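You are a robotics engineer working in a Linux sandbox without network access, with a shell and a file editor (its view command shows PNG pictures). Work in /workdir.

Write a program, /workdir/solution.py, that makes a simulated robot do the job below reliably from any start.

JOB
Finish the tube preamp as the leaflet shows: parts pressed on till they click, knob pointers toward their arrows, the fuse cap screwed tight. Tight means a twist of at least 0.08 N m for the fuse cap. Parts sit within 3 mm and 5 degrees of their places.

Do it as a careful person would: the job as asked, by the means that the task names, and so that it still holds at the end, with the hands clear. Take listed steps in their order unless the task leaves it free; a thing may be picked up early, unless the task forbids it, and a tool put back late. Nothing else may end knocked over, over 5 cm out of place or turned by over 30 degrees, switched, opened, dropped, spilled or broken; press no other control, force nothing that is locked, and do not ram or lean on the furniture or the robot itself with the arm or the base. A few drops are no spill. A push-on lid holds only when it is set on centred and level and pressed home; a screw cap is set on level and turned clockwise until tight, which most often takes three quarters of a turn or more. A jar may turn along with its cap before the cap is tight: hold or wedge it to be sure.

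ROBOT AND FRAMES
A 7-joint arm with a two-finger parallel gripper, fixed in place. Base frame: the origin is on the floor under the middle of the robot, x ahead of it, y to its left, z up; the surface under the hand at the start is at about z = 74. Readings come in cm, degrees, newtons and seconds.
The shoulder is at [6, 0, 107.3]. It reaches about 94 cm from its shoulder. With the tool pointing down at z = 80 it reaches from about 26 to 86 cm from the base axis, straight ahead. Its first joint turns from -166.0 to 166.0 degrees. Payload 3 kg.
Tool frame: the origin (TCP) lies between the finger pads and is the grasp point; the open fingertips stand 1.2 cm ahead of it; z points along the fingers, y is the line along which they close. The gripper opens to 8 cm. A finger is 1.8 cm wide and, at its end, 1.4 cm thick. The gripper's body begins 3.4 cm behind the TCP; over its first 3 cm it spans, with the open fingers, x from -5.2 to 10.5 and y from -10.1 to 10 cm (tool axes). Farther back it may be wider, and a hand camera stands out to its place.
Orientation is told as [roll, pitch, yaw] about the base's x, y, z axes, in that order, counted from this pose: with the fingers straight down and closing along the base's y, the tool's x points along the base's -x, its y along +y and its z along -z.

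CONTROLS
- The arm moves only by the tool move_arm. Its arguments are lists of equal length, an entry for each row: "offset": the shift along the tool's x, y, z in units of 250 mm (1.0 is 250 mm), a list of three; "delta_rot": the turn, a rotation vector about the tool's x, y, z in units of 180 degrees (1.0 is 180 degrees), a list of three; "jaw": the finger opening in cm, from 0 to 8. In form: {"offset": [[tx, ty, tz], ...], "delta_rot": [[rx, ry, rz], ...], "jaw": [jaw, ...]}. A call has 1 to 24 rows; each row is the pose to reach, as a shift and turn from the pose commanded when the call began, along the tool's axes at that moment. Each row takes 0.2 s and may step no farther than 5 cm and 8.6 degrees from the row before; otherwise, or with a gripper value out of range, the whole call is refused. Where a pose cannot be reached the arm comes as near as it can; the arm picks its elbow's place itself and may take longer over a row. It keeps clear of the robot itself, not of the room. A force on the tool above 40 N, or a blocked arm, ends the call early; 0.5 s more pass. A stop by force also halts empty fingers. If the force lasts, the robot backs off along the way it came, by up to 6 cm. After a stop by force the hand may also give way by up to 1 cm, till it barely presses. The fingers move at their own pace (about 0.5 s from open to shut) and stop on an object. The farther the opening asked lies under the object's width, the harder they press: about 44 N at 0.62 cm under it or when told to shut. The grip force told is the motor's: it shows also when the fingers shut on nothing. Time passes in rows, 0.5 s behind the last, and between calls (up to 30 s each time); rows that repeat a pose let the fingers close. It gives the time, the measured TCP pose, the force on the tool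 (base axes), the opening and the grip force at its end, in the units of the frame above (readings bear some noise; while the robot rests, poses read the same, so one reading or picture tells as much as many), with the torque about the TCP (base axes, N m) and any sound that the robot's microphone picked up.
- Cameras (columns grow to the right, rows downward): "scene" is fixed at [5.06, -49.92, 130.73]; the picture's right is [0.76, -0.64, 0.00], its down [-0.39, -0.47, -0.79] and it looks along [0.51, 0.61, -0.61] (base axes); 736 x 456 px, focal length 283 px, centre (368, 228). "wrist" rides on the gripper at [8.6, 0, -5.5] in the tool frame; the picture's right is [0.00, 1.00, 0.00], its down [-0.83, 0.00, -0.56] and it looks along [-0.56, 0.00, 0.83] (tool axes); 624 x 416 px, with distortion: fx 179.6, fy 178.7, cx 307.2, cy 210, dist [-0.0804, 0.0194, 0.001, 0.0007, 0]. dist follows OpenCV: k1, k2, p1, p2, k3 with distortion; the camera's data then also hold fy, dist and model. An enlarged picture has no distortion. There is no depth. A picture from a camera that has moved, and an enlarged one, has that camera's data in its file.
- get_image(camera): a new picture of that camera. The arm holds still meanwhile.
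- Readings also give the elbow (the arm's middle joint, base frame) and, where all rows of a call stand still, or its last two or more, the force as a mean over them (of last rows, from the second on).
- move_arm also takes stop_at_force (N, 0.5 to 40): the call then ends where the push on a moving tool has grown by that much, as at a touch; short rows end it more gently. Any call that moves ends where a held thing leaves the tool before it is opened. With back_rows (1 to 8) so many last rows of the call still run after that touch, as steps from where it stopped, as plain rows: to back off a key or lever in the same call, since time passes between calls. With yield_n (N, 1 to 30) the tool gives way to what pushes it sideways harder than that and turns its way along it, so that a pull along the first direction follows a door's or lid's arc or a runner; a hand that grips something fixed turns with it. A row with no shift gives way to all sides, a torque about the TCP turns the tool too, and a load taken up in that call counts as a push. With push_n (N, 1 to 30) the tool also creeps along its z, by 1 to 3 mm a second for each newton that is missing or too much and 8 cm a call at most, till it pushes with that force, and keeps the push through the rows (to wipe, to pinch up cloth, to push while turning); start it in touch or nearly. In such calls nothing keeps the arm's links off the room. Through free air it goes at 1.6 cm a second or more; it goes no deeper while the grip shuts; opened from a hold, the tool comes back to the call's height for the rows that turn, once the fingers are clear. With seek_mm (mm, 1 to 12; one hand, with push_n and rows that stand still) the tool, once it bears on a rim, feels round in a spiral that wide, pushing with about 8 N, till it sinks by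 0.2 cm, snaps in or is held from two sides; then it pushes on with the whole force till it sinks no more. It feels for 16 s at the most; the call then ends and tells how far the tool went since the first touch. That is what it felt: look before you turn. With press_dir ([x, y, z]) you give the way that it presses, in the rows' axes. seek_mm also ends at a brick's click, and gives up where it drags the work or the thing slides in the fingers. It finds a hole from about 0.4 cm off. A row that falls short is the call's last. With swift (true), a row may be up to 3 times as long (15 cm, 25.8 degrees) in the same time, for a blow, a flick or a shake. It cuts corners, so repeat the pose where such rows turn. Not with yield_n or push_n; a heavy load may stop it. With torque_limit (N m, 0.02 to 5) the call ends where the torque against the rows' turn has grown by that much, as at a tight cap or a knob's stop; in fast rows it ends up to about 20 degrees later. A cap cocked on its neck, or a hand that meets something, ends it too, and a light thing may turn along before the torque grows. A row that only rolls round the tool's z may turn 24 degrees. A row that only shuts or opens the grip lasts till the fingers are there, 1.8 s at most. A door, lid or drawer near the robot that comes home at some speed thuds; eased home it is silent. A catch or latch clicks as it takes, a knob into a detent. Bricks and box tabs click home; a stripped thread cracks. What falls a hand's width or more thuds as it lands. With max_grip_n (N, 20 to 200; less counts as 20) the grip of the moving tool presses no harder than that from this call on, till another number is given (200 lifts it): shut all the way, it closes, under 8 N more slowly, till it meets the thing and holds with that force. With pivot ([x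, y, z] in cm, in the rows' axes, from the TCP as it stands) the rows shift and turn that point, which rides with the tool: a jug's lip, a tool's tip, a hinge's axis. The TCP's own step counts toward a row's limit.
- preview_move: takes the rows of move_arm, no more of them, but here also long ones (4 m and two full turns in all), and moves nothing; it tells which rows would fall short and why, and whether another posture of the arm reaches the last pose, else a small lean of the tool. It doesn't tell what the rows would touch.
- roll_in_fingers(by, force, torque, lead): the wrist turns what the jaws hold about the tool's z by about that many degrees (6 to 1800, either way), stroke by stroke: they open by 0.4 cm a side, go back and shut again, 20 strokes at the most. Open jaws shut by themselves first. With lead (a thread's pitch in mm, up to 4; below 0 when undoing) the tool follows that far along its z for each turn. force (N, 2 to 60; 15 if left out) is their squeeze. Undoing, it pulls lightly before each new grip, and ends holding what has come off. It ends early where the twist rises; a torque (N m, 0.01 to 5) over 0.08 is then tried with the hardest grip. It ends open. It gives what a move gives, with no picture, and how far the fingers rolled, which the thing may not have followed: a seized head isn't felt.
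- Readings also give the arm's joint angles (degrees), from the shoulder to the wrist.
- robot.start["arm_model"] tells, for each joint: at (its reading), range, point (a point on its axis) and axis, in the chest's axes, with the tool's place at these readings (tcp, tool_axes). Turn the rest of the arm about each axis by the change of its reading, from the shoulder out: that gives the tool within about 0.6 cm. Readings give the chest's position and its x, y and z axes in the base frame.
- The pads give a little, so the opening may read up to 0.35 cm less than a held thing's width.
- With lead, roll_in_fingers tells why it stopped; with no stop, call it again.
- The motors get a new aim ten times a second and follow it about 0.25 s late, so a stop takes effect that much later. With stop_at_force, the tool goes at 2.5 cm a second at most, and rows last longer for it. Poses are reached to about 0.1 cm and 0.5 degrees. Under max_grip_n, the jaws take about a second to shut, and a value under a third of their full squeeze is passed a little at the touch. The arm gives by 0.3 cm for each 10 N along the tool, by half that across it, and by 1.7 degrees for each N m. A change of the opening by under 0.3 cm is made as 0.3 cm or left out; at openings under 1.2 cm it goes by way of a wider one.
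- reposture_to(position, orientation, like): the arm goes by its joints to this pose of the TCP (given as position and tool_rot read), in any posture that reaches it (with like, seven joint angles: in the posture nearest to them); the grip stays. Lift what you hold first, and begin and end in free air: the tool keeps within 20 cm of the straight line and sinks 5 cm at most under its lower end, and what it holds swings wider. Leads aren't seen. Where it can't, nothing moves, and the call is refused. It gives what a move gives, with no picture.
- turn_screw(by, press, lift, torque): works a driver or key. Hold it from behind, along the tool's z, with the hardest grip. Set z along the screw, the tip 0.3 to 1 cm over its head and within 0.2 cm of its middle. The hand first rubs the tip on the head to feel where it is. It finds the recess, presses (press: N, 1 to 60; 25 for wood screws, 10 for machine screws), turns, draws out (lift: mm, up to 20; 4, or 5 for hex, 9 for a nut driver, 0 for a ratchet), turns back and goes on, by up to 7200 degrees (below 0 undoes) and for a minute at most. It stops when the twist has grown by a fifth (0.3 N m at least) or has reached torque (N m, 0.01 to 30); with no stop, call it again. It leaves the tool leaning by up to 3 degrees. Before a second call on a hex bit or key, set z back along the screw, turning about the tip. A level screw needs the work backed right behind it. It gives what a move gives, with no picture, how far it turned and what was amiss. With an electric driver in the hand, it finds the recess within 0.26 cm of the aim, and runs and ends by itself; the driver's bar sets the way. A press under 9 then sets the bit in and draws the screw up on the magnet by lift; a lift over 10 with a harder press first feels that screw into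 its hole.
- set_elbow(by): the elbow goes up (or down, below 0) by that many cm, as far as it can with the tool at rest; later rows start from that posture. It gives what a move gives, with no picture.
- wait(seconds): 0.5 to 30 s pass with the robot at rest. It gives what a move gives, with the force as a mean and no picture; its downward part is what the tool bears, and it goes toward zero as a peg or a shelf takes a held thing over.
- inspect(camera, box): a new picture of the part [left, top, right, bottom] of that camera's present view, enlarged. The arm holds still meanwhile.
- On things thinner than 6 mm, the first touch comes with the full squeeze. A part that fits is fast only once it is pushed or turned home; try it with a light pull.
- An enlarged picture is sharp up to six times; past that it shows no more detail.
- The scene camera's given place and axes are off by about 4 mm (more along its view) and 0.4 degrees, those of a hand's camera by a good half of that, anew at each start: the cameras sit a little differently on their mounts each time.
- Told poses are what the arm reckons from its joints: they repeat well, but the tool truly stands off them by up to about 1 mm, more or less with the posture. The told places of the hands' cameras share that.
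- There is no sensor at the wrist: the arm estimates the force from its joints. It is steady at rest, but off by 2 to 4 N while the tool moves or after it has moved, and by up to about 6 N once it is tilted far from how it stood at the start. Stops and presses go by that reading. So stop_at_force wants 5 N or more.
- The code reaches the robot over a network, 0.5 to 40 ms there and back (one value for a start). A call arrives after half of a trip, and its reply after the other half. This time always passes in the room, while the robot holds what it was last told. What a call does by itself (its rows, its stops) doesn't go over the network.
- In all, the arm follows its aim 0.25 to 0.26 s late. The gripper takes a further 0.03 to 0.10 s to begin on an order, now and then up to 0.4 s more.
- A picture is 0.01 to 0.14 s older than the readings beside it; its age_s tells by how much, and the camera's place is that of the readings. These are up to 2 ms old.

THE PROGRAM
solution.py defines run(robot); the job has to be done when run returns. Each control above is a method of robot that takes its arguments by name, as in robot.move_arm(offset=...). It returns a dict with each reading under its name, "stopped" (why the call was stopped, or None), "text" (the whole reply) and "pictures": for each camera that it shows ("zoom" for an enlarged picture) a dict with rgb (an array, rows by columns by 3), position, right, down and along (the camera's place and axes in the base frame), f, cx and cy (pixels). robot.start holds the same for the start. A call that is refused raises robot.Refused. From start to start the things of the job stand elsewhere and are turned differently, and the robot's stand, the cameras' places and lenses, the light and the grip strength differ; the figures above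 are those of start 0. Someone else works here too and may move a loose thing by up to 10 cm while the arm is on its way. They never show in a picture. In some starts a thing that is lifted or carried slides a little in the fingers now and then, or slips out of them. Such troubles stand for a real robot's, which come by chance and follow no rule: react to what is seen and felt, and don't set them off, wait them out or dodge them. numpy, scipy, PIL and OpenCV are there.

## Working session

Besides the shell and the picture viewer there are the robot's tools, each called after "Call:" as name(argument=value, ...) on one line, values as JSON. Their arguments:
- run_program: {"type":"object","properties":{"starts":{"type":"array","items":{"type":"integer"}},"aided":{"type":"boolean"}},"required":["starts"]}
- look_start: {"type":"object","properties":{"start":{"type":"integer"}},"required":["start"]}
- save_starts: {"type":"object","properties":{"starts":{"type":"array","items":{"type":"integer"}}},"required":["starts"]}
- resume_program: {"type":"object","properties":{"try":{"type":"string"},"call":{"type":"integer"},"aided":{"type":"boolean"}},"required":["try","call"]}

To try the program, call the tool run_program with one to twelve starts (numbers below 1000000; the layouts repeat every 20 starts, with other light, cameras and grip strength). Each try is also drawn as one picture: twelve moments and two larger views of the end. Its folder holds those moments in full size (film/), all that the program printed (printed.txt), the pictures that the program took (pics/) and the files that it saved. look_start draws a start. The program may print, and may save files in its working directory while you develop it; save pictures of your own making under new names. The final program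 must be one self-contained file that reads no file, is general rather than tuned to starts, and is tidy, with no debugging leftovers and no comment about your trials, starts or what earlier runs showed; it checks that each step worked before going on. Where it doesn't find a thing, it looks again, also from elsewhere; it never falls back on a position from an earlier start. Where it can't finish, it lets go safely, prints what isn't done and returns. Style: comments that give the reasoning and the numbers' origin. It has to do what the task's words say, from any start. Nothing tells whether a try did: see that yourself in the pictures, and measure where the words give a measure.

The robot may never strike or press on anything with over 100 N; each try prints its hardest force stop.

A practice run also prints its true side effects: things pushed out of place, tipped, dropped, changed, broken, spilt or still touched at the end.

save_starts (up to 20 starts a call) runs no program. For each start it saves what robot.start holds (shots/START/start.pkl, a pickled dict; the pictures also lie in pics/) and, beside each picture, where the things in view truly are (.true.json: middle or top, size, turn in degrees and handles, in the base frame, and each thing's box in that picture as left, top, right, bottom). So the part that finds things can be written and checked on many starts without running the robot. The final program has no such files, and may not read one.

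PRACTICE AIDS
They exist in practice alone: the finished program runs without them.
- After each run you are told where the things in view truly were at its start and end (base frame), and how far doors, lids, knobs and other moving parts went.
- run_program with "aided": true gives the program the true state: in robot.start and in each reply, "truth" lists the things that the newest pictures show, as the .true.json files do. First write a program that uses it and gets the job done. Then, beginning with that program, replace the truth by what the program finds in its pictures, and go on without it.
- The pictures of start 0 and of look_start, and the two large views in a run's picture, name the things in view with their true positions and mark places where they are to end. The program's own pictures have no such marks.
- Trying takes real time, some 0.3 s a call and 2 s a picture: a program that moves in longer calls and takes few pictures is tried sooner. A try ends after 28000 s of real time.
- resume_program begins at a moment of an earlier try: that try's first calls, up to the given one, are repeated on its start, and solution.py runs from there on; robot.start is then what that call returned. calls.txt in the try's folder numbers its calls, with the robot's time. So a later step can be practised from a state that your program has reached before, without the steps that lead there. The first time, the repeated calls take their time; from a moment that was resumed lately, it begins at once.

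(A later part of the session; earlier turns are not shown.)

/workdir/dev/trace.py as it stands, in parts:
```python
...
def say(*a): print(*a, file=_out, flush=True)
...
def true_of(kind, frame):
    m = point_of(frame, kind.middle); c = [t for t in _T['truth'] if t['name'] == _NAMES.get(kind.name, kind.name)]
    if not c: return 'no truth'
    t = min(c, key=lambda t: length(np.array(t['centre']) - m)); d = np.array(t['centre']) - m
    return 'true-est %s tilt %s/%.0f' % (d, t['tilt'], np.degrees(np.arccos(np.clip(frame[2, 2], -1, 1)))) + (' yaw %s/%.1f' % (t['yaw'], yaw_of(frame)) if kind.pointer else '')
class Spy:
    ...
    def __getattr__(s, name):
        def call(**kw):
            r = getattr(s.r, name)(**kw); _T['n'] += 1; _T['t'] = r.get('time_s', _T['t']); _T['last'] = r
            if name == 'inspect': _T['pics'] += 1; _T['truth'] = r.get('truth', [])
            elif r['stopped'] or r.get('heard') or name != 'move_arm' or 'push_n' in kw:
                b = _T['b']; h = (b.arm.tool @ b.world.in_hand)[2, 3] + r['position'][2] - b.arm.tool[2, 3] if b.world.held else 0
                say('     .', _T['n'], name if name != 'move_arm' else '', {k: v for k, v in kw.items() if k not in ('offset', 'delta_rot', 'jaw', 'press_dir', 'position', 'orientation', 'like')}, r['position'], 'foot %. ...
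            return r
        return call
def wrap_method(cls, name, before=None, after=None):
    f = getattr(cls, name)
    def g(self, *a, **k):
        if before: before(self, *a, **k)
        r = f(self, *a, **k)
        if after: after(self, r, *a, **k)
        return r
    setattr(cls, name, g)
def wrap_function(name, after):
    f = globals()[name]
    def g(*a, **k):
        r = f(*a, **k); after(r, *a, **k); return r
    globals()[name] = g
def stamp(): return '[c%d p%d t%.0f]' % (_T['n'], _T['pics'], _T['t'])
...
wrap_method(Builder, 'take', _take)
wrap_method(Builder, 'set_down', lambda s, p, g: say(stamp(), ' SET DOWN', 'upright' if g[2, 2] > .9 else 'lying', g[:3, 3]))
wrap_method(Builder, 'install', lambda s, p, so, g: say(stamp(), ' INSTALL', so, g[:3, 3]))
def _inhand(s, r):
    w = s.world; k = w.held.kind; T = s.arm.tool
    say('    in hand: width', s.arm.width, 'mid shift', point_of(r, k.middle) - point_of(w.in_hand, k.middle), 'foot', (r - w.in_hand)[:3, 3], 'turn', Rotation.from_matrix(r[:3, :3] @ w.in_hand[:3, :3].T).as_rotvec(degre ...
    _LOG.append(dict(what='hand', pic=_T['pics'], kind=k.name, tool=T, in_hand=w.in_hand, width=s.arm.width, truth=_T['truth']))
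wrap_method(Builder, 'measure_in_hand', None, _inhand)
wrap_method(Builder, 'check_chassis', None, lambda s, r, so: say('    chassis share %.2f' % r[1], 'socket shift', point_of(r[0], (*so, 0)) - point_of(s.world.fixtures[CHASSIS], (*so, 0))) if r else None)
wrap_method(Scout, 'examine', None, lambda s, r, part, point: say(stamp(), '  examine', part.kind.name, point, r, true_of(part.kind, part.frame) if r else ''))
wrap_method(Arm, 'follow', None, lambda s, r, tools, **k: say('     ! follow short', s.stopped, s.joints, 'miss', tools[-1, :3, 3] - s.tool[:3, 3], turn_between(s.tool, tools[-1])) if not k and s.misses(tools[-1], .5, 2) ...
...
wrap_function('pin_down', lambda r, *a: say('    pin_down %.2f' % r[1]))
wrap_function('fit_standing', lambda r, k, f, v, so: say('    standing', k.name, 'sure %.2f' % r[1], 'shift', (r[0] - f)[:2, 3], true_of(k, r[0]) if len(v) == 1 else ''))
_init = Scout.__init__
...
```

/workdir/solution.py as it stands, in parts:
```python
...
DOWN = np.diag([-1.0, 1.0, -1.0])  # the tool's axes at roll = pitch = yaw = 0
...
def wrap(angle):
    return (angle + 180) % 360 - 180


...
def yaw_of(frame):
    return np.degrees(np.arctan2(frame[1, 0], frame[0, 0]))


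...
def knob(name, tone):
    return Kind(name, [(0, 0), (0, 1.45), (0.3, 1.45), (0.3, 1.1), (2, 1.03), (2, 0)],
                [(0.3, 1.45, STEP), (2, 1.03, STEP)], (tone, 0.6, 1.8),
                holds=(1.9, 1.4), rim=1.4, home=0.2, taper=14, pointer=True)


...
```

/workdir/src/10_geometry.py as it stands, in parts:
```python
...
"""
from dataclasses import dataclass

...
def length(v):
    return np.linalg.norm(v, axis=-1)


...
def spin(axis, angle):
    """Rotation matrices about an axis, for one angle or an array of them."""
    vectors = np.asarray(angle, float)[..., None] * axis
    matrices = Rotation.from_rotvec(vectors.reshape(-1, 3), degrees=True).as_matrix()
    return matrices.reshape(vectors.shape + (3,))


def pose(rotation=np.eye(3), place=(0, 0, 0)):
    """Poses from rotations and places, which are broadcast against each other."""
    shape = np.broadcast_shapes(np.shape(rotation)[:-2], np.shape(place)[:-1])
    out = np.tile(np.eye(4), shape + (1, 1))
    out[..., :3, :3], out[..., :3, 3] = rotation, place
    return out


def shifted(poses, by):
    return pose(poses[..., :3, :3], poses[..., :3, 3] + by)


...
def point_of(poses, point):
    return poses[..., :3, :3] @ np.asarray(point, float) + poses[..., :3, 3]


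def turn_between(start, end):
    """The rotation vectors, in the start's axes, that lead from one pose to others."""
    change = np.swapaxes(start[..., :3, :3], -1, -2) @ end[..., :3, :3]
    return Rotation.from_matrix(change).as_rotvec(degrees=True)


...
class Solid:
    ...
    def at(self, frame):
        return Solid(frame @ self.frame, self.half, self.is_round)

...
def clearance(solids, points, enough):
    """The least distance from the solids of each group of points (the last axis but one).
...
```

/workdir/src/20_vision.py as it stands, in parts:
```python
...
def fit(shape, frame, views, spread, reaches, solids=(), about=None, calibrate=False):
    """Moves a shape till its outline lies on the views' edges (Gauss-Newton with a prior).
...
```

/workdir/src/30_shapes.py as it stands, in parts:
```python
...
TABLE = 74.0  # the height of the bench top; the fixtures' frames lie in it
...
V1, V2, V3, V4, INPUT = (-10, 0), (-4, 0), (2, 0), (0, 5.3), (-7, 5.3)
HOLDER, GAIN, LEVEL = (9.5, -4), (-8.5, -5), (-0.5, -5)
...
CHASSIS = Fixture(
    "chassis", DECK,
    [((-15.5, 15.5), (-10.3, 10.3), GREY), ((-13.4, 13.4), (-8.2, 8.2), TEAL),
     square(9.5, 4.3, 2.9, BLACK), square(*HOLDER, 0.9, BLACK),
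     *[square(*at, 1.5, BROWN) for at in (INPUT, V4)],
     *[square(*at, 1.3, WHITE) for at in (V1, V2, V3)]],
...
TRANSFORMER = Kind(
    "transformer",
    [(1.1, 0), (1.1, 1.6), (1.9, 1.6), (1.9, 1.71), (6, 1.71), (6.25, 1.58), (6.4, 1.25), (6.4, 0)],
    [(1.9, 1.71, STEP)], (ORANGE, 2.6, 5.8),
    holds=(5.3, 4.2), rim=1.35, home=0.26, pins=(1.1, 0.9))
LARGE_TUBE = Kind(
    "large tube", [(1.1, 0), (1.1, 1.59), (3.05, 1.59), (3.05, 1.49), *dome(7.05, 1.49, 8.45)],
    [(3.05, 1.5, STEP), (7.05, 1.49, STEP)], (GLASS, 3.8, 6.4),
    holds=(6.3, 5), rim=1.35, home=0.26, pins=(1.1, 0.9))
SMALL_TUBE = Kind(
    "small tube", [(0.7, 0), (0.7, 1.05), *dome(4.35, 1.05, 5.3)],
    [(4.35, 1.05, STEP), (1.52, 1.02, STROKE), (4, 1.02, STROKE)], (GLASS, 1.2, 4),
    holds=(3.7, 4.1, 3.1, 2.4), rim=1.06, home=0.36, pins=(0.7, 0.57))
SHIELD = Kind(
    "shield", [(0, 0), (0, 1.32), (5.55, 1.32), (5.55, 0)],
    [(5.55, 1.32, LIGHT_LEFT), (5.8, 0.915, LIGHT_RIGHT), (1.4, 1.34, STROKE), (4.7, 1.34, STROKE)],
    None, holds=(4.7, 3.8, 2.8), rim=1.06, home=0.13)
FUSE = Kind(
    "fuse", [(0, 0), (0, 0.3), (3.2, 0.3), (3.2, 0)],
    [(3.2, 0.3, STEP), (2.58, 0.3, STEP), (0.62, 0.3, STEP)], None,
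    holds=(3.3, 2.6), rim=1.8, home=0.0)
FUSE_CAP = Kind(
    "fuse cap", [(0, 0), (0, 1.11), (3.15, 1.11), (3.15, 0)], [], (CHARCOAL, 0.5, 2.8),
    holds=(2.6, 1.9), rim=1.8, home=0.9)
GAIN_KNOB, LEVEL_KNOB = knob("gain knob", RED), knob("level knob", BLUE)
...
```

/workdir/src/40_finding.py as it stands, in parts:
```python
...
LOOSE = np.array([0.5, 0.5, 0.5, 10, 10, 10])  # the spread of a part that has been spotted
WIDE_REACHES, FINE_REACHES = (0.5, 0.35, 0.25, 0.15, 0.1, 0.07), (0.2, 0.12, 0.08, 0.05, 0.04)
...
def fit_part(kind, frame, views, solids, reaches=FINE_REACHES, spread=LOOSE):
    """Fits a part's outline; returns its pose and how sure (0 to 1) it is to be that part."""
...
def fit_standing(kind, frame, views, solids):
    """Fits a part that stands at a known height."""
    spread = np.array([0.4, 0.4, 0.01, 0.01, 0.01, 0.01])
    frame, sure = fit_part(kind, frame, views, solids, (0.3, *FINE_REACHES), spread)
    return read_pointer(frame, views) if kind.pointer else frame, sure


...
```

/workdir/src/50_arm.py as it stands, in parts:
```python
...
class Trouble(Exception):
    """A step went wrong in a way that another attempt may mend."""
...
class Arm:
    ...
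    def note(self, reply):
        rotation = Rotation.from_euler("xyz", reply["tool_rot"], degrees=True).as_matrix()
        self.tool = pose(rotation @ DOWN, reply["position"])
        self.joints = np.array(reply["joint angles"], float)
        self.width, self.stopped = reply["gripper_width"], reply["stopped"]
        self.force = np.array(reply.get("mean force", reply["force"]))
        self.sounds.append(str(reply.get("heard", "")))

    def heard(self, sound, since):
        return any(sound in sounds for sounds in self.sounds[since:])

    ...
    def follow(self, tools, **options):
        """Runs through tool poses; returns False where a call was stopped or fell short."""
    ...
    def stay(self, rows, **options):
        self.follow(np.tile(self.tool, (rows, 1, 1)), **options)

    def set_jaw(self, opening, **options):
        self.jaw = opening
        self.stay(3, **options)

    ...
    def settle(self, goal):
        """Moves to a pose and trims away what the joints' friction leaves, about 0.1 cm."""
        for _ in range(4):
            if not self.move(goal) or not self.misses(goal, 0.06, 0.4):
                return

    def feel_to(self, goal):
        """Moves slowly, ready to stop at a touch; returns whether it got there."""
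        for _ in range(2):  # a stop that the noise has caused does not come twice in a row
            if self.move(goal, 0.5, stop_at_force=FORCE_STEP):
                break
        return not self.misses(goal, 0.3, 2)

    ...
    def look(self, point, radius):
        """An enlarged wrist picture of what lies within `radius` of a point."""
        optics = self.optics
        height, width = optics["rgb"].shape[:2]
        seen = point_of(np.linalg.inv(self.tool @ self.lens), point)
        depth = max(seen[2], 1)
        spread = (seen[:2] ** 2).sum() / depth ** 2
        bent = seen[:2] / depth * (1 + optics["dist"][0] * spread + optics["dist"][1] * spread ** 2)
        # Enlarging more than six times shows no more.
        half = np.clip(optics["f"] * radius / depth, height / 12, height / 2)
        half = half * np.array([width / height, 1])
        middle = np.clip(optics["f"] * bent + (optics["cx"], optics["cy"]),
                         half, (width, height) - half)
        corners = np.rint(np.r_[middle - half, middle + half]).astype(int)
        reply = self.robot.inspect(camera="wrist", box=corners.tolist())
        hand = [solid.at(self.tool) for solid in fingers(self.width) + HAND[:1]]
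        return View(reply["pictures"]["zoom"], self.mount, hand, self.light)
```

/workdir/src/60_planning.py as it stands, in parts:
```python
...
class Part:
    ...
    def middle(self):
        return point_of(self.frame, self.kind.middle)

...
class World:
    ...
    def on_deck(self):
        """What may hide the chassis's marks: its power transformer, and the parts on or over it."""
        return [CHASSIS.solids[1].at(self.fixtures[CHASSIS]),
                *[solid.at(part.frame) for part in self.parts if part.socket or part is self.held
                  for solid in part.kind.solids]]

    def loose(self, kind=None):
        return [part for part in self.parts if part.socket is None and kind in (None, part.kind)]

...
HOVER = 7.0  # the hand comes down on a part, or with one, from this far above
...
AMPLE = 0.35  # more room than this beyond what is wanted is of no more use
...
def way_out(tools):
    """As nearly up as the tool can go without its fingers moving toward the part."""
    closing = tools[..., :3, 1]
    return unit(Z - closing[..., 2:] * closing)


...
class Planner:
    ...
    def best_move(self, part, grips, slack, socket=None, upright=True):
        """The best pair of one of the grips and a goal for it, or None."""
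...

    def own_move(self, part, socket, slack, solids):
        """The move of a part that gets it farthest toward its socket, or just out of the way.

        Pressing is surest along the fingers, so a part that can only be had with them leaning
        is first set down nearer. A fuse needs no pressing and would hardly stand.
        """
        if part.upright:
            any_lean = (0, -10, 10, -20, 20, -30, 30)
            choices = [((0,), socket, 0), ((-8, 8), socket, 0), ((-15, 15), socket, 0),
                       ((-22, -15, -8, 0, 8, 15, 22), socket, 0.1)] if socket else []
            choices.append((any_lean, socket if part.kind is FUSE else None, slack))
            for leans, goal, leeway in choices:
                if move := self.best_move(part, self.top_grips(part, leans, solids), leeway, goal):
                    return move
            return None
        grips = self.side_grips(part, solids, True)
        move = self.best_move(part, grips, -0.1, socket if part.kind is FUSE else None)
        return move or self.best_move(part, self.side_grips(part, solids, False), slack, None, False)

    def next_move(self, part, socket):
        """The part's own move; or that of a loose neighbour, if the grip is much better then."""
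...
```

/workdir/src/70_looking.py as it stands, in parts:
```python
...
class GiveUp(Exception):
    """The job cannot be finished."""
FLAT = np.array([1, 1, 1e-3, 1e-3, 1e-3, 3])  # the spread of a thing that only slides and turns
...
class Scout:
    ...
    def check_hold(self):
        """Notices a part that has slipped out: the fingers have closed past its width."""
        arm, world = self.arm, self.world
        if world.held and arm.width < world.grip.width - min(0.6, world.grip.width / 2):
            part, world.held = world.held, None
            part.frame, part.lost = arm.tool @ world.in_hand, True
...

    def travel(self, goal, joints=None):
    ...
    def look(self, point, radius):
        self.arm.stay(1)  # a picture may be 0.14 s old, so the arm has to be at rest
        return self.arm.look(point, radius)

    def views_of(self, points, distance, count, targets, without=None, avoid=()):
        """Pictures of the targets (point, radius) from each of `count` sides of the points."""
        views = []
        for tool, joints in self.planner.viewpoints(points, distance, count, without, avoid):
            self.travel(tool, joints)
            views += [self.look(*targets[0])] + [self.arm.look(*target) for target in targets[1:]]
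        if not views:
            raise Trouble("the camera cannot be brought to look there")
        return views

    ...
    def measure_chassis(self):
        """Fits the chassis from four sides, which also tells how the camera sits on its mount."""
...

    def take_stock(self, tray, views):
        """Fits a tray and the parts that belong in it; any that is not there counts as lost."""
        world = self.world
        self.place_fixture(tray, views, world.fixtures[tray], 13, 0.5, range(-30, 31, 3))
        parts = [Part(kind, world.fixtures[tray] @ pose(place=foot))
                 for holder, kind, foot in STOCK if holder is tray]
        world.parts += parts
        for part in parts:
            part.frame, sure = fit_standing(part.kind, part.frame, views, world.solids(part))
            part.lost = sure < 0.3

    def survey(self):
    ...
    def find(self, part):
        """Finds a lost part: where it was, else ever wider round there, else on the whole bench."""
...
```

```bash
cd /workdir; cp -r src /tmp/src_024; cat > src/80_job.py <<'E'
# ---------------------------------------------------------------------------------------------
# The job
# ---------------------------------------------------------------------------------------------

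STEPS = [(TRANSFORMER, INPUT), (LARGE_TUBE, V4),
         *[(kind, socket) for kind in (SMALL_TUBE, SHIELD) for socket in (V1, V2, V3)],
         (FUSE, HOLDER), (FUSE_CAP, HOLDER), (GAIN_KNOB, GAIN), (LEVEL_KNOB, LEVEL)]

GRIP_FORCE = 45  # holds against the hardest press, and does no harm to glass
LIGHT_PUSH = 9  # clear of the force reading's wander, and too little to force anything
TIGHT = 0.12  # N m: half as much again as is asked of the cap
GIVE = np.array([0.015, 0.015, 0.03])  # how far the arm gives for each N, by the manual
SEEN = 0.3  # a single view fits a part that is there to 0.45 or more, and bare ground to 0.2


class Builder(Scout):
    """Takes the parts, and sets them down or installs them."""

    def refit(self, part):
        """A part's pose by one picture from where the hand is, and whether it is as expected."""
        kind, solids = part.kind, self.world.solids(part)
        views = [self.look(part.middle, kind.height / 2 + 2)]
        if part.upright:
            frame, sure = fit_standing(kind, part.frame, views, solids)
        else:
            frame, sure = fit_part(kind, part.frame, views, solids, spread=LOOSE / 3)
        return frame, (sure > SEEN and length(point_of(frame, kind.middle) - part.middle) < 0.5
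                       and length(turn_between(part.frame, frame)) < 12)

    def take(self, part, grip):
        arm, world, kind = self.arm, self.world, part.kind
        arm.jaw = grip.opening
        taking, out, in_hand = grip.taking, way_out(grip.taking), np.linalg.inv(grip.pose)
        self.travel(shifted(taking, HOVER * out))
        frame, as_expected = self.refit(part)  # it may have been moved since it was last seen
        if not as_expected and not part.confirmed:
            before, part.lost = part.middle, True
            self.find(part)
            part.confirmed = length(part.middle - before) < 0.3
            raise Trouble(f"the {kind.name} was not as it had been seen")
        if as_expected and part.upright:
            taking = shifted(taking, (frame - part.frame)[:3, 3])
            in_hand, part.frame = in_hand @ pose(spin(Z, turn_between(part.frame, frame)[2])), frame
        part.confirmed = False
        there = arm.feel_to(shifted(taking, 1.5 * out)) and arm.feel_to(taking)
        if there:
            arm.set_jaw(0, max_grip_n=GRIP_FORCE)
        # The pads give by up to 0.35; a crooked part reads wider.
        if not there or not -0.4 < arm.width - grip.width < 0.6:
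            part.lost = True
            self.let_go(grip.opening)
            raise Trouble(f"the fingers did not get hold of the {kind.name}")
        # The fingers centre the part along y, but not across that.
        missed = (taking[:3, 3] - arm.tool[:3, 3]) @ arm.tool[:3, :3]
        world.held, world.grip, world.in_hand = part, grip, shifted(in_hand, missed * (1, 0, 1))
        self.seen_in_hand = self.measure_in_hand()
        arm.move(shifted(arm.tool, 2.5 * out), 0.5)
        self.check_hold()
        arm.move(shifted(taking, HOVER * out))
        self.check_hold()

    def let_go(self, opening):
        """Opens the fingers and draws the hand up from what they held."""
        arm = self.arm
        arm.set_jaw(opening)
        self.world.held = None
        arm.move(shifted(arm.tool, 2 * way_out(arm.tool)), 0.5)
        arm.move(shifted(arm.tool, (HOVER - 2) * way_out(arm.tool)))

    def measure_in_hand(self):
        """The held part's pose in the tool frame, as a picture shows it.

        Between flat pads it can only slide along them and swivel about their normal.
        """
        arm, world = self.arm, self.world
        kind, frame = world.held.kind, arm.tool @ world.in_hand
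        view = arm.look(point_of(frame, kind.middle), kind.height / 2 + 1.5)
        frame, sure = fit(kind, frame, [view], (0.3, 0.05, 0.3, 0.3, 5, 0.3), (0.3, *FINE_REACHES),
                          about=arm.tool)
        return np.linalg.inv(arm.tool) @ frame

    def follow_slide(self):
        self.measure_in_hand()
        return False

    def holding_at(self, frame):
        """The tool's pose that has the held part at a pose."""
        return frame @ np.linalg.inv(self.world.in_hand)

    def bring_over(self, socket, height):
        """Carries the held part to that height over a socket, or else over a free place on the
        mat, till neither has shifted on the way; returns the pose that it is to be lowered to."""
        for _ in range(5):
            goal = self.planner.goal_of_held(socket)
            self.travel(self.holding_at(shifted(goal, height * Z)))
            if not self.follow_slide() and not (socket and self.chassis_moved(socket)):
                return goal
        raise Trouble(f"the {self.world.held.kind.name} could not be lined up")

    def set_down(self):
        arm, world, part = self.arm, self.world, self.world.held
        goal = self.bring_over(None, 3)
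        arm.feel_to(self.holding_at(shifted(goal, 0.5 * Z)))
        # Rows this short end the move within a few newtons of the touch.
        arm.move(self.holding_at(shifted(goal, -0.8 * Z)), 0.12, stop_at_force=7)
        self.check_hold()
        part.frame = shifted(goal, (arm.tool @ world.in_hand - goal)[:3, 3] * (1, 1, 0))
        self.let_go(world.grip.opening + 0.6)
        part.lost = not part.upright  # it may roll

    def install(self, socket):
        arm, world, part, kind = self.arm, self.world, self.world.held, self.world.held.kind
        # Its foot first meets the socket, or what stands in it already.
        entry = max([kind.rim] + [other.kind.home + other.kind.height for other in world.parts
                                  if other.socket == socket]) - kind.home
        goal = self.bring_over(socket, max(entry + 1.5, 6))
        arm.feel_to(self.holding_at(shifted(goal, (entry + 0.6) * Z)))
        arm.settle(self.holding_at(shifted(goal, (entry + 0.5) * Z)))
        self.check_hold()
        since = len(arm.sounds)
        home = self.lower_in(goal) and (kind in (FUSE, FUSE_CAP) or self.press_home(since))
        # Loaded, the arm would jump when the fingers open.
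        arm.move(shifted(arm.tool, GIVE * arm.force))
        if not home:
            arm.move(shifted(arm.tool, (entry + 2) * Z), 0.5)
            self.check_hold()
            raise Trouble(f"the {kind.name} did not go home")
        tight = kind is not FUSE_CAP or self.screw_tight()
        part.frame = goal
        self.let_go(world.grip.opening)
        if not tight:
            part.lost = True
            raise Trouble("the fuse cap did not come tight")
        self.check_seated(part, socket)

    def push(self, rows, force, relief=0.0, **options):
        """Presses straight down, however the tool leans, with its aim shifted by `relief`."""
        arm = self.arm
        arm.follow(np.tile(shifted(arm.tool, relief), (rows, 1, 1)), push_n=force,
                   press_dir=(-arm.tool[2, :3]).tolist(), **options)
        self.check_hold()

    def lower_in(self, goal):
        """Lowers the held part into its socket, feeling for the hole where it bears on the rim;
        returns whether it has come to rest more than half way in."""
        def height():
            return (self.arm.tool @ self.world.in_hand - goal)[2, 3]

        kind, searches = self.world.held.kind, 0
        while searches < 3:
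            before = height()
            self.push(int(np.clip(before / 0.35 + 3, 4, 20)), LIGHT_PUSH)  # it creeps 0.35 a row
            if before - height() < 0.3:
                if height() < (kind.rim - kind.home) / 2:
                    return True
                self.push(3, LIGHT_PUSH, seek_mm=4)
                searches += 1
            if height() < -1.5:  # there is no socket under it
                break
        return False

    def press_home(self, since):
        """Presses ever harder till the part clicks."""
        arm = self.arm
        for force in (16, 20, 24, 27, 30):
            if not arm.heard("snap", since):
                # Under load the arm strays sideways, which would jam the part.
                self.push(8, force, GIVE * arm.force * (1, 1, 0))
        # The push ends at 30 N; each 0.1 farther adds about 3 N, short of the stop at 40.
        for _ in range(2):
            if not arm.heard("snap", since):
                arm.move(shifted(arm.tool, -0.1 * Z))
                arm.stay(3)
        return arm.heard("snap", since)

    def screw_tight(self):
        """Turns the cap, which takes about three turns, till the wrist feels the twist asked."""
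        arm = self.arm
        for _ in range(4):
            arm.note(arm.robot.roll_in_fingers(by=700, force=20, torque=TIGHT, lead=1.2))
            if arm.stopped and "twist" in arm.stopped:
                return True
        return False

    def check_seated(self, part, socket):
        """Makes sure by sight that a part has stayed in its socket."""
        seat = part.frame
        frame, as_expected = self.refit(part)
        if not as_expected:
            part.lost = True
            self.find(part)
            frame = part.frame
            if not part.upright or length((frame - seat)[:3, 3] * (1, 1, 0.5)) > 0.4:
                raise Trouble(f"the {part.kind.name} did not stay in its socket")
        part.frame, part.socket = seat, socket

    def advance(self, parts, socket):
        """Makes one move toward a socket, or toward standing up, with the handiest of the parts."""
        world = self.world
        for part in parts:
            if part.lost:
                self.find(part)

        def handiness(part):
            return part.upright, clearance(world.solids(part)[1:], part.middle[None] + Z, 9)

        moves = (self.planner.next_move(part, socket)
                 for part in sorted(parts, key=handiness, reverse=True))
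        move = next(filter(None, moves), None)
        if move is None:
            raise Trouble(f"no grip can be had on the {parts[0].kind.name}")
        self.take(move.part, move.grip)
        return self.install(socket) if move.socket else self.set_down()

    def attempt(self, parts, socket):
        """Advances; what a mishap leaves in the hand is tried once more, and then set down."""
        try:
            return self.advance(parts, socket)
        except Trouble as trouble:
            print(f"Trying again: {trouble}.")
        for again in (socket and self.world.held in parts, False, False):
            if self.world.held:
                try:
                    self.install(socket) if again else self.set_down()
                except Trouble as trouble:
                    print(f"Trying again: {trouble}.")
        if self.world.held:
            raise GiveUp(f"the {self.world.held.kind.name} cannot be set down")

    def done(self, kind, socket):
        return any(part.kind is kind and part.socket == socket for part in self.world.parts)

    def work(self):
        world = self.world
        self.survey()
        # The tubes that lie about are stood up first, while nothing tall is on the chassis.
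        for _ in range(20):
            lying = [part for part in world.loose(SMALL_TUBE) if part.lost or not part.upright]
            if lying:
                self.attempt(lying, None)
        for kind, socket in STEPS:
            for _ in range(15):
                if not self.done(kind, socket):
                    self.attempt(world.loose(kind), socket)
            if not self.done(kind, socket):
                raise GiveUp(f"the {kind.name} cannot be installed")

    def withdraw(self):
        """Raises the hand clear. What it still holds is first lowered till it bears, and left."""
        arm = self.arm
        if self.world.held:
            arm.feel_to(shifted(arm.tool, (TABLE - arm.tool[2, 3]) * Z))
            self.let_go(self.world.grip.opening)
        arm.move(shifted(arm.tool, max(TABLE + 24 - arm.tool[2, 3], 0) * Z), 2.5)


def run(robot):
    builder = Builder(robot)
    try:
        builder.work()
    except (GiveUp, Trouble, robot.Refused) as reason:
        print(f"Stopping: {reason}.")
    builder.withdraw()
    missing = [kind.name for kind, socket in STEPS if not builder.done(kind, socket)]
    print("Not installed: " + ", ".join(missing) if missing else "The preamp is finished.")
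E
python3 - <<'E'
p='/workdir/src/60_planning.py'; s=open(p).read()
s=s.replace('''    def own_move(self''','''    def goal_of_held(self, socket):
        """Where to bring the held part as it now lies in the fingers: at a socket, or on the mat."""
        world = self.world
        grip = replace(world.grip, pose=np.linalg.inv(world.in_hand), room=AMPLE)
        for slack in (0.1, 0.4):
            for upright in (True,) if socket else (True, False):
                if move := self.best_move(world.held, [grip], slack, socket, upright):
                    return move.goal
        raise Trouble(f"there is no room for the hand with the {world.held.kind.name}")

    def own_move(self''')
open(p,'w').write(s)
p='/workdir/src/10_geometry.py'; s=open(p).read()
s=s.replace("from dataclasses import dataclass","from dataclasses import dataclass, replace"); open(p,'w').write(s)
p='/workdir/src/50_arm.py'; s=open(p).read()
s=s.replace('''        """An enlarged wrist picture of what lies within `radius` of a point."""
        optics = self.optics
''','''        """An enlarged wrist picture of what lies within `radius` of a point."""
        self.stay(1)  # a picture may be 0.14 s old, so the arm has to be at rest
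        optics = self.optics
''');open(p,'w').write(s)
p='/workdir/src/70_looking.py'; s=open(p).read()
s=s.replace('''        self.arm.stay(1)  # a picture may be 0.14 s old, so the arm has to be at rest
        return self.arm.look(point, radius)
''','''        """A view in which a held part counts as hiding what is behind it."""
        world, view = self.world, self.arm.look(point, radius)
        if world.held:
            view.hand += [solid.at(self.arm.tool @ world.in_hand) for solid in world.held.kind.solids]
        return view
''')
s=s.replace("views += [self.look(*targets[0])] + [self.arm.look(*target) for target in targets[1:]]","views += [self.look(*target) for target in targets]")
s=s.replace('''    def take_stock(''','''    def chassis_moved(self, socket):
        """Checks the chassis by a picture of a socket, and measures it anew if it has shifted."""
        world, old = self.world, self.world.fixtures[CHASSIS]
        view = self.look(world.seat(socket, 1)[:3, 3], 8)
        new, share = fit(CHASSIS, old, [view], FLAT / 3, (0.3, *FINE_REACHES), world.on_deck())
        # In place, over 0.6 of its marks meet an edge, and one view puts it within 0.1.
        if share > 0.45 and length(point_of(new - old, (*socket, 0))) < 0.2:
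            return False
        self.measure_chassis()
        return length(point_of(world.fixtures[CHASSIS] - old, (*socket, 0))) > 0.1

    def take_stock(''')
open(p,'w').write(s)
p='/workdir/src/60_planning.py'; s=open(p).read()
s=s.replace('''its power transformer, and the parts on or over it."""''','''its power transformer, and the parts on it."""''')
s=s.replace(''' if part.socket or part is self.held
''',''' if part.socket
''');open(p,'w').write(s)
E
grep -n "chassis_moved" -A12 src/70_looking.py | head -20
```

```text
149:    def chassis_moved(self, socket):
150-        """Checks the chassis by a picture of a socket, and measures it anew if it has shifted."""
151-        world, old = self.world, self.world.fixtures[CHASSIS]
152-        view = self.look(world.seat(socket, 1)[:3, 3], 8)
153-        new, share = fit(CHASSIS, old, [view], FLAT / 3, (0.3, *FINE_REACHES), world.on_deck())
154-        # In place, over 0.6 of its marks meet an edge, and one view puts it within 0.1.
155-        if share > 0.45 and length(point_of(new - old, (*socket, 0))) < 0.2:
156-            return False
157-        self.measure_chassis()
158-        return length(point_of(world.fixtures[CHASSIS] - old, (*socket, 0))) > 0.1
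159-
160-    def take_stock(self, tray, views):
161-        """Fits a tray and the parts that belong in it; any that is not there counts as lost."""
```

```bash
cd /workdir; python3 - <<'E'
p='/workdir/src/70_looking.py'; s=open(p).read()
a=s.index("    def chassis_moved"); b=s.index("    def take_stock")
s=s[:a]+'''    def chassis_in_place(self, socket):
        """Checks the chassis's pose by one picture of a socket."""
        world, old = self.world, self.world.fixtures[CHASSIS]
        view = self.look(world.seat(socket, 1)[:3, 3], 8)
        new, share = fit(CHASSIS, old, [view], FLAT / 3, (0.3, *FINE_REACHES), world.on_deck())
        # In place, over 0.6 of its marks meet an edge, and one view puts it within 0.1.
        return share > 0.45 and length(point_of(new - old, (*socket, 0))) < 0.2

'''+s[b:]
open(p,'w').write(s)
p='/workdir/src/80_job.py'; s=open(p).read()
a=s.index("        for _ in range(5):\n            goal = self.planner.goal_of_held"); b=s.index("        raise Trouble(f\"the {self.world.held.kind.name} could not be lined up")
s=s[:a]+'''        trusted = socket is None
        for _ in range(6):
            goal = self.planner.goal_of_held(socket)
            self.travel(self.holding_at(shifted(goal, height * Z)))
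            if not trusted and not self.chassis_in_place(socket):
                self.measure_chassis()
                trusted = True
            elif not self.follow_slide():
                return goal
'''+s[b:]
open(p,'w').write(s)
p='/workdir/dev/trace.py'; s=open(p).read()
a=s.index("wrap_method(Builder, 'set_down'"); b=s.index("def _inhand")
s=s[:a]+'''wrap_method(Builder, 'set_down', lambda s: say(stamp(), ' SET DOWN'))
wrap_method(Builder, 'install', lambda s, so: say(stamp(), ' INSTALL', so))
wrap_method(Planner, 'best_move', None, lambda s, m, part, grips, *a: say('    goal', 'upright' if m.goal[2, 2] > .9 else 'lying', m.goal[:3, 3], 'room %.2f' % m.room) if m and s.world.held else None)
wrap_method(Builder, 'refit', None, lambda s, r, p: say('    refit', p.kind.name, r[1], 'shift', point_of(r[0], p.kind.middle) - p.middle, 'turn %.1f' % length(turn_between(p.frame, r[0])), true_of(p.kind, r[0])))
'''+s[b:]
a=s.index("wrap_method(Builder, 'check_chassis'"); b=s.index("wrap_method(Scout, 'examine'")
s=s[:a]+'''wrap_method(Scout, 'chassis_in_place', None, lambda s, r, so: say('    chassis NOT in place') if not r else None)
'''+s[b:]
s=s.replace("""wrap_function('fit_standing', lambda r, k, f, v, so: say('    standing', k.name, 'sure %.2f' % r[1], 'shift', (r[0] - f)[:2, 3], true_of(k, r[0]) if len(v) == 1 else ''))""","""wrap_function('fit_standing', lambda r, k, f, v, so: say('    standing', k.name, 'sure %.2f' % r[1], 'shift', (r[0] - f)[:2, 3]))""")
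s=s.replace("r['text'][-200:].replace('\\n', '|') if name == 'roll_in_fingers' else ''","(r.get('fingers rolled'), r.get('ft_torque')) if name == 'roll_in_fingers' else ''")
open(p,'w').write(s)
E
cat > dev/exp_knob.py <<'E'
def _work(self):
    arm, world = self.arm, self.world
    self.survey()
    for kind, socket in STEPS[-2:]:
        for _ in range(4):
            if not self.done(kind, socket): self.attempt(world.loose(kind), socket)
    # can a clicked knob be turned?
    part = [p for p in world.parts if p.kind is LEVEL_KNOB][0]
    for by in (6, -20):
        T = part.frame @ world.grip.pose
        arm.jaw = 4; self.travel(shifted(T, 7 * Z)); arm.feel_to(T); arm.set_jaw(0)
        for k in range(int(abs(by) / 2)):
            arm.move(arm.tool @ pose(spin(Z, 2 * np.sign(by))), torque_limit=0.3)
            say('turn', k, yaw_of(arm.tool), _T['last'].get('ft_torque'), arm.stopped, arm.sounds[-1])
        self.let_go(4); self.refit(part)
    # pull it off
    arm.feel_to(T); arm.set_jaw(0)
    for k in range(10):
        arm.move(shifted(arm.tool, .1 * Z)); arm.stay(2); say('pull', k, arm.tool[2, 3], arm.force, arm.sounds[-2:])
        if 'pop' in ''.join(arm.sounds[-2:]): break
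    self.let_go(4); self.refit(part)
Builder.work = _work
E
cat dev/build.py; python3 dev/build.py dev/trace.py dev/exp_knob.py; python3 -c "import ast;ast.parse(open('solution.py').read())"
```

```text
import glob, sys
src='\n\n'.join(open(f).read().rstrip('\n')+'\n' for f in sorted(glob.glob('/workdir/src/*.py')))
for extra in sys.argv[1:]: src+='\n\n'+open(extra).read()
open('/workdir/solution.py','w').write(src)
print(src.count('\n'),'lines')
2000 lines
```

Call:
run_program(starts=[29], aided=true)

```text
start 29: the program ran to its end; ended at 282 s after 248 calls; force stops 0; side effects: none; picture: runs/025_start29/film.png
truly, at the start (base frame, cm): preamp chassis middle [56.8, 7.3, 78.9], turned -21.0 degrees; small tube middle [54.7, 39.5, 75.9], turned -90.0 degrees; small tube middle [58.1, 46.8, 75.1], turned -80.0 degrees; small tube middle [73.8, 39.1, 75.9], turned -117.0 degrees; tube shield middle [56.5, 29.8, 77.2], turned -90.0 degrees; tube shield middle [63.5, 29.8, 77.2], turned -90.0 degrees; tube shield middle [70.5, 29.8, 77.2], turned -90.0 degrees; large tube middle [70.9, -20.5, 78.9], turned -92.0 degrees; plug-in transformer middle [71.1, -13.9, 77.9], turned -92.0 degrees; gain knob middle [63.6, -13.7, 75.5], turned -92.0 degrees; level knob middle [56.6, -13.5, 75.5], turned -92.0 degrees; fuse cap middle [62.4, -20.3, 76.1], turned -92.0 degrees; fittings tray middle [63.5, -16.9, 74.9], turned -92.0 degrees
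truly, at the end (base frame, cm): preamp chassis middle [56.8, 7.2, 78.9], turned -21.0 degrees; fuse middle [54.9, -20.0, 76.1], turned -92.0 degrees; small tube middle [54.7, 39.5, 75.9], turned -90.0 degrees; small tube middle [58.1, 46.8, 75.1], turned -80.0 degrees; small tube middle [73.8, 39.1, 75.9], turned -117.0 degrees; tube shield middle [56.5, 29.8, 77.2], turned -90.0 degrees; tube shield middle [63.5, 29.8, 77.2], turned -90.0 degrees; tube shield middle [70.5, 29.8, 77.2], turned -90.0 degrees; large tube middle [70.9, -20.5, 78.9], turned -92.0 degrees; plug-in transformer middle [71.1, -13.9, 77.9], turned -92.0 degrees; gain knob middle [47.1, 5.6, 80.0], turned -25.0 degrees; level knob middle [54.6, 2.7, 80.0], turned -6.0 degrees; fuse cap middle [62.4, -20.3, 76.1], turned -92.0 degrees; fittings tray middle [63.5, -16.9, 74.9], turned -92.0 degrees; preamp leaflet middle [91.3, 9.5, 87.3], turned -87.0 degrees; tube tray middle [64.0, 33.0, 74.9], turned -90.0 degrees
Not installed: transformer, large tube, small tube, small tube, small tube, shield, shield, shield, fuse, fuse cap
```

```bash
cd /workdir; awk '/TAKE gain knob/{p=1} p' runs/025_start29/trace.txt | cut -c1-200
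```

```text
[c123 p33 t141] TAKE gain knob [ 63.55 -13.8   75.49] lean 0 tilt 0 short 0.00 open 4.30 room 0.35
    standing gain knob sure 0.74 shift [-0.01  0.06]
    refit gain knob True shift [-0.01  0.06 -0.01] turn 0.1 true-est [0.06 0.04 0.01] tilt 0/0 yaw -92.0/-91.9
    in hand: width 2.07 mid shift [-0.09 -0.01  0.08] foot [-0.06 -0.01  0.08] turn [ 0.04  1.95 -0.  ] | true-est [-0.02  0.06  0.  ] tilt 0/0 yaw -92.0/-91.7
[c135 p35 t158]  INSTALL (-8.5, -5)
    goal upright [47.11  5.62 79.  ] room 0.35
    in hand: width 2.04 mid shift [-0.03  0.03  0.15] foot [-0.02  0.03  0.15] turn [-0.03  0.68 -0.  ] | true-est [ 0.04  0.05 -0.08] tilt 0/0 yaw -25.0/-21.1
     . 148  {'push_n': 9} [47.07, 5.62, 81.52] foot 79.61 F [0.89, 1.35, 2.04] w 2.04   
     . 149  {'push_n': 9} [47.08, 5.62, 81.15] foot 79.24 F [0.24, 2.01, 4.77] w 2.04   
     . 150  {'push_n': 9} [47.09, 5.62, 81.14] foot 79.23 F [-1.3, 2.05, 9.26] w 2.04   
     . 151  {'push_n': 16} [47.09, 5.62, 81.13] foot 79.22 F [-3.6, 1.84, 15.93] w 2.04   
     . 152  {'push_n': 20} [47.05, 5.59, 81.03] foot 79.12 F [-3.37, 1.13, 19.45] w 2.04  snap 
     ! follow short None [ 16.1  11.8  -7.1 153.    5.1  15.2 -19.8] miss [-0.05  0.02  0.58] [0. 0. 0.]
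    standing gain knob sure 0.74 shift [-0.04 -0.04]
    refit gain knob True shift [-0.04 -0.04 -0.  ] turn 4.2 true-est [0.03 0.11 0.  ] tilt 0/0 yaw -25.0/-25.2
[c158 p38 t184] TAKE level knob [ 56.56 -13.55  75.49] lean 0 tilt 0 short 0.00 open 4.30 room 0.35
    standing level knob sure 0.71 shift [0.01 0.04]
    refit level knob True shift [ 0.01  0.04 -0.  ] turn 0.5 true-est [0.03 0.01 0.01] tilt 0/0 yaw -92.0/-91.8
    in hand: width 2.07 mid shift [-0.11 -0.01  0.08] foot [-0.12 -0.01  0.08] turn [-0.04 -0.29 -0.  ] | true-est [0.01 0.01 0.01] tilt 0/0 yaw -92.0/-91.8
[c169 p40 t198]  INSTALL (-0.5, -5)
    goal upright [54.59  2.76 79.  ] room 0.35
    in hand: width 2.07 mid shift [-0.13 -0.02  0.14] foot [-0.15 -0.02  0.14] turn [ 0.04 -0.99 -0.  ] | true-est [0.   0.   0.05] tilt 0/0 yaw -21.0/-21.0
     . 179  {'push_n': 9} [54.6, 2.73, 81.56] foot 79.68 F [2.55, 1.25, 2.13] w 2.07   
     . 180  {'push_n': 9} [54.61, 2.75, 81.0] foot 79.12 F [1.17, 0.98, 3.56] w 2.07   
     . 181  {'push_n': 9} [54.6, 2.75, 80.99] foot 79.11 F [-0.98, 0.91, 8.4] w 2.07   
     . 182  {'push_n': 16} [54.61, 2.75, 80.97] foot 79.09 F [-3.77, 0.77, 15.91] w 2.07   
     . 183  {'push_n': 20} [54.55, 2.75, 80.89] foot 79.01 F [-4.44, 0.69, 19.69] w 2.07  snap 
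     ! follow short None [ 10.9  19.4  -6.8 139.6   6.6  20.9  18.9] miss [-0.06  0.01  0.59] [-0.1  0.1 -0.1]
    standing level knob sure 0.58 shift [-0.03 -0.01]
    refit level knob True shift [-0.03 -0.01 -0.  ] turn 0.3 true-est [0.04 0.05 0.  ] tilt 0/0 yaw -21.0/-21.3
turn 0 157.0 [0.05, 0.11, -0.05] None 
turn 1 155.1 [0.14, 0.24, -0.05] None 
turn 2 153.0 [-0.01, 0.35, -0.01] None 
    standing level knob sure 0.65 shift [-0.03  0.01]
    refit level knob True shift [-0.03  0.01 -0.  ] turn 6.1 true-est [0.05 0.03 0.  ] tilt 0/0 yaw -27.0/-27.0
turn 0 161.4 [0.05, 0.18, -0.03] None 
turn 1 163.1 [0.09, 0.22, -0.08] None 
turn 2 165.10000000000002 [0.13, 0.31, -0.17] None 
turn 3 167.10000000000002 [0.06, 0.27, -0.1] None 
turn 4 169.10000000000002 [0.08, 0.21, -0.15] None 
turn 5 171.0 [0.1, 0.31, -0.14] None 
turn 6 173.1 [0.15, 0.31, -0.19] None 
turn 7 175.4 [-0.04, 0.39, -0.09] None 
turn 8 177.2 [-0.1, 0.24, -0.08] None 
turn 9 179.3 [0.07, 0.33, -0.11] None 
    standing level knob sure 0.60 shift [-0.03 -0.01]
    refit level knob False shift [-0.03 -0.01 -0.  ] turn 13.1 true-est [0.05 0.05 0.  ] tilt 0/0 yaw -8.0/-7.9
pull 0 80.89 [ 2.77  0.28 -1.91] ['', '']
pull 1 80.89 [ 2.88  0.42 -5.02] ['', '']
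pull 2 80.89 [ 2.94  0.44 -8.2 ] ['', '']
pull 3 80.89 [  2.95   0.53 -11.47] ['', '']
pull 4 80.92 [  3.2    1.4  -13.97] ['', '']
pull 5 80.97 [  2.98   1.44 -14.56] ['', '']
pull 6 81.06 [  3.86   2.99 -15.95] ['', '']
pull 7 81.12 [  3.71   3.27 -18.9 ] ['', '']
pull 8 81.16 [  4.    4.9 -19.7] ['', '']
pull 9 81.32 [  5.96   4.95 -20.92] ['', '']
     ! follow short None [ 10.7  14.9  -6.9 139.9   3.9  25.5  21.5] miss [ 0.03 -0.14 -0.91] [0. 0. 0.]
    standing level knob sure 0.71 shift [-0.02 -0.08]
    refit level knob False shift [-0.02 -0.08 -0.  ] turn 14.6 true-est [0.03 0.02 0.  ] tilt 0/0 yaw -6.0/-6.4
[c248 p46 t282] END cpu 24
```

```bash
cd /workdir; python3 - <<'E'
p='/workdir/src/80_job.py'; s=open(p).read()
s=s.replace("    def take(self, part, grip):\n","    def grasp(self, part, grip):\n")
s=s.replace('''shifted(in_hand, missed * (1, 0, 1))
        self.seen_in_hand = self.measure_in_hand()
        arm.move(shifted(arm.tool, 2.5 * out), 0.5)
        self.check_hold()
        arm.move(shifted(taking, HOVER * out))
        self.check_hold()
''','''shifted(in_hand, missed * (1, 0, 1))

    def take(self, part, grip):
        self.grasp(part, grip)
        self.seen_in_hand = self.measure_in_hand()
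        self.rise()
        self.check_hold()

    def rise(self):
        """Draws the hand up, at first slowly."""
        arm = self.arm
        for way, step in ((2.5, 0.5), (HOVER - 2.5, 1.5)):
            if not arm.move(shifted(arm.tool, way * way_out(arm.tool)), step):
                return
''')
s=s.replace('''        """Opens the fingers and draws the hand up from what they held."""
        arm = self.arm
        arm.set_jaw(opening)
        self.world.held = None
        arm.move(shifted(arm.tool, 2 * way_out(arm.tool)), 0.5)
        arm.move(shifted(arm.tool, (HOVER - 2) * way_out(arm.tool)))
''','''        self.arm.set_jaw(opening)
        self.world.held = None
        self.rise()
''')
a=s.index("    def check_seated"); b=s.index("    def advance")
s=s[:a]+'''    def check_seated(self, part, socket):
        """Makes sure by sight that a part has stayed in its socket."""
        seat = part.frame
        frame, as_expected = self.refit(part)
        if not as_expected:
            part.lost = True
            self.find(part)
            frame = part.frame
            if not part.upright or length((frame - seat)[:3, 3] * (1, 1, 0.5)) > 0.4:
                raise Trouble(f"the {part.kind.name} did not stay in its socket")
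        part.frame, part.socket = pose(frame[:3, :3], seat[:3, 3]), socket

    def pointer_error(self, knob):
        return wrap(yaw_of(knob.frame) - yaw_of(self.world.fixtures[CHASSIS]))

    def aim_pointer(self, knob):
        """Turns an installed knob, which may have twisted in the fingers, toward its arrow."""
        arm, world = self.arm, self.world
        move = self.planner.own_move(knob, knob.socket, 0, world.solids(knob))
        if move is None or move.socket is None:
            raise Trouble(f"no grip can be had on the {knob.kind.name}")
        self.grasp(knob, move.grip)
        turn = spin(Z, -self.pointer_error(knob))
        arm.feel_to(pose(turn @ arm.tool[:3, :3], arm.tool[:3, 3]))
        knob.frame = move.goal
        self.let_go(move.grip.opening)
        self.check_seated(knob, move.socket)

'''+s[b:]
a=s.index("    def advance"); b=s.index("    def withdraw")
s=s[:a]+'''    def advance(self, parts, socket):
        """Makes one move toward a socket, or toward standing up, with the handiest of the parts."""
        world = self.world
        for part in parts:
            if part.lost:
                self.find(part)

        def handiness(part):
            return part.upright, clearance(world.solids(part)[1:], part.middle[None] + Z, 9)

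        moves = (self.planner.next_move(part, socket)
                 for part in sorted(parts, key=handiness, reverse=True))
        move = next(filter(None, moves), None)
        if move is None:
            raise Trouble(f"no grip can be had on the {parts[0].kind.name}")
        self.take(move.part, move.grip)
        return self.install(socket) if move.socket else self.set_down()

    def attempt(self, action, *arguments):
        """Does something that may go wrong; what a mishap leaves in the hand is set down."""
        for _ in range(4):
            try:
                return action(*arguments)
            except Trouble as trouble:
                print(f"Trying again: {trouble}.")
            if not self.world.held:
                return None
            action, arguments = self.set_down, ()
        raise GiveUp(f"the {self.world.held.kind.name} cannot be set down")

    def installed(self, kind, socket):
        return next((part for part in self.world.parts
                     if part.kind is kind and part.socket == socket), None)

    def done(self, kind, socket):
        part = self.installed(kind, socket)
        return part and not (kind.pointer and abs(self.pointer_error(part)) > POINTER_ERROR)

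    def work(self):
        world = self.world
        self.survey()
        # The tubes that lie about are stood up first, while nothing tall is on the chassis.
        for _ in range(20):
            lying = [part for part in world.loose(SMALL_TUBE) if part.lost or not part.upright]
            if lying:
                self.attempt(self.advance, lying, None)
        for kind, socket in STEPS:
            for _ in range(15):
                if not self.installed(kind, socket):
                    self.attempt(self.advance, world.loose(kind), socket)
                elif not self.done(kind, socket):
                    self.attempt(self.aim_pointer, self.installed(kind, socket))
            if not self.done(kind, socket):
                raise GiveUp(f"the {kind.name} cannot be installed")

'''+s[b:]
s=s.replace('''SEEN = 0.3''','''POINTER_ERROR = 2.5  # half of what is allowed; a pointer is read to within 1 degree
SEEN = 0.3''')
open(p,'w').write(s)
E
python3 dev/build.py dev/trace.py; python3 -c "import ast;ast.parse(open('solution.py').read())"
```

```text
2002 lines
```

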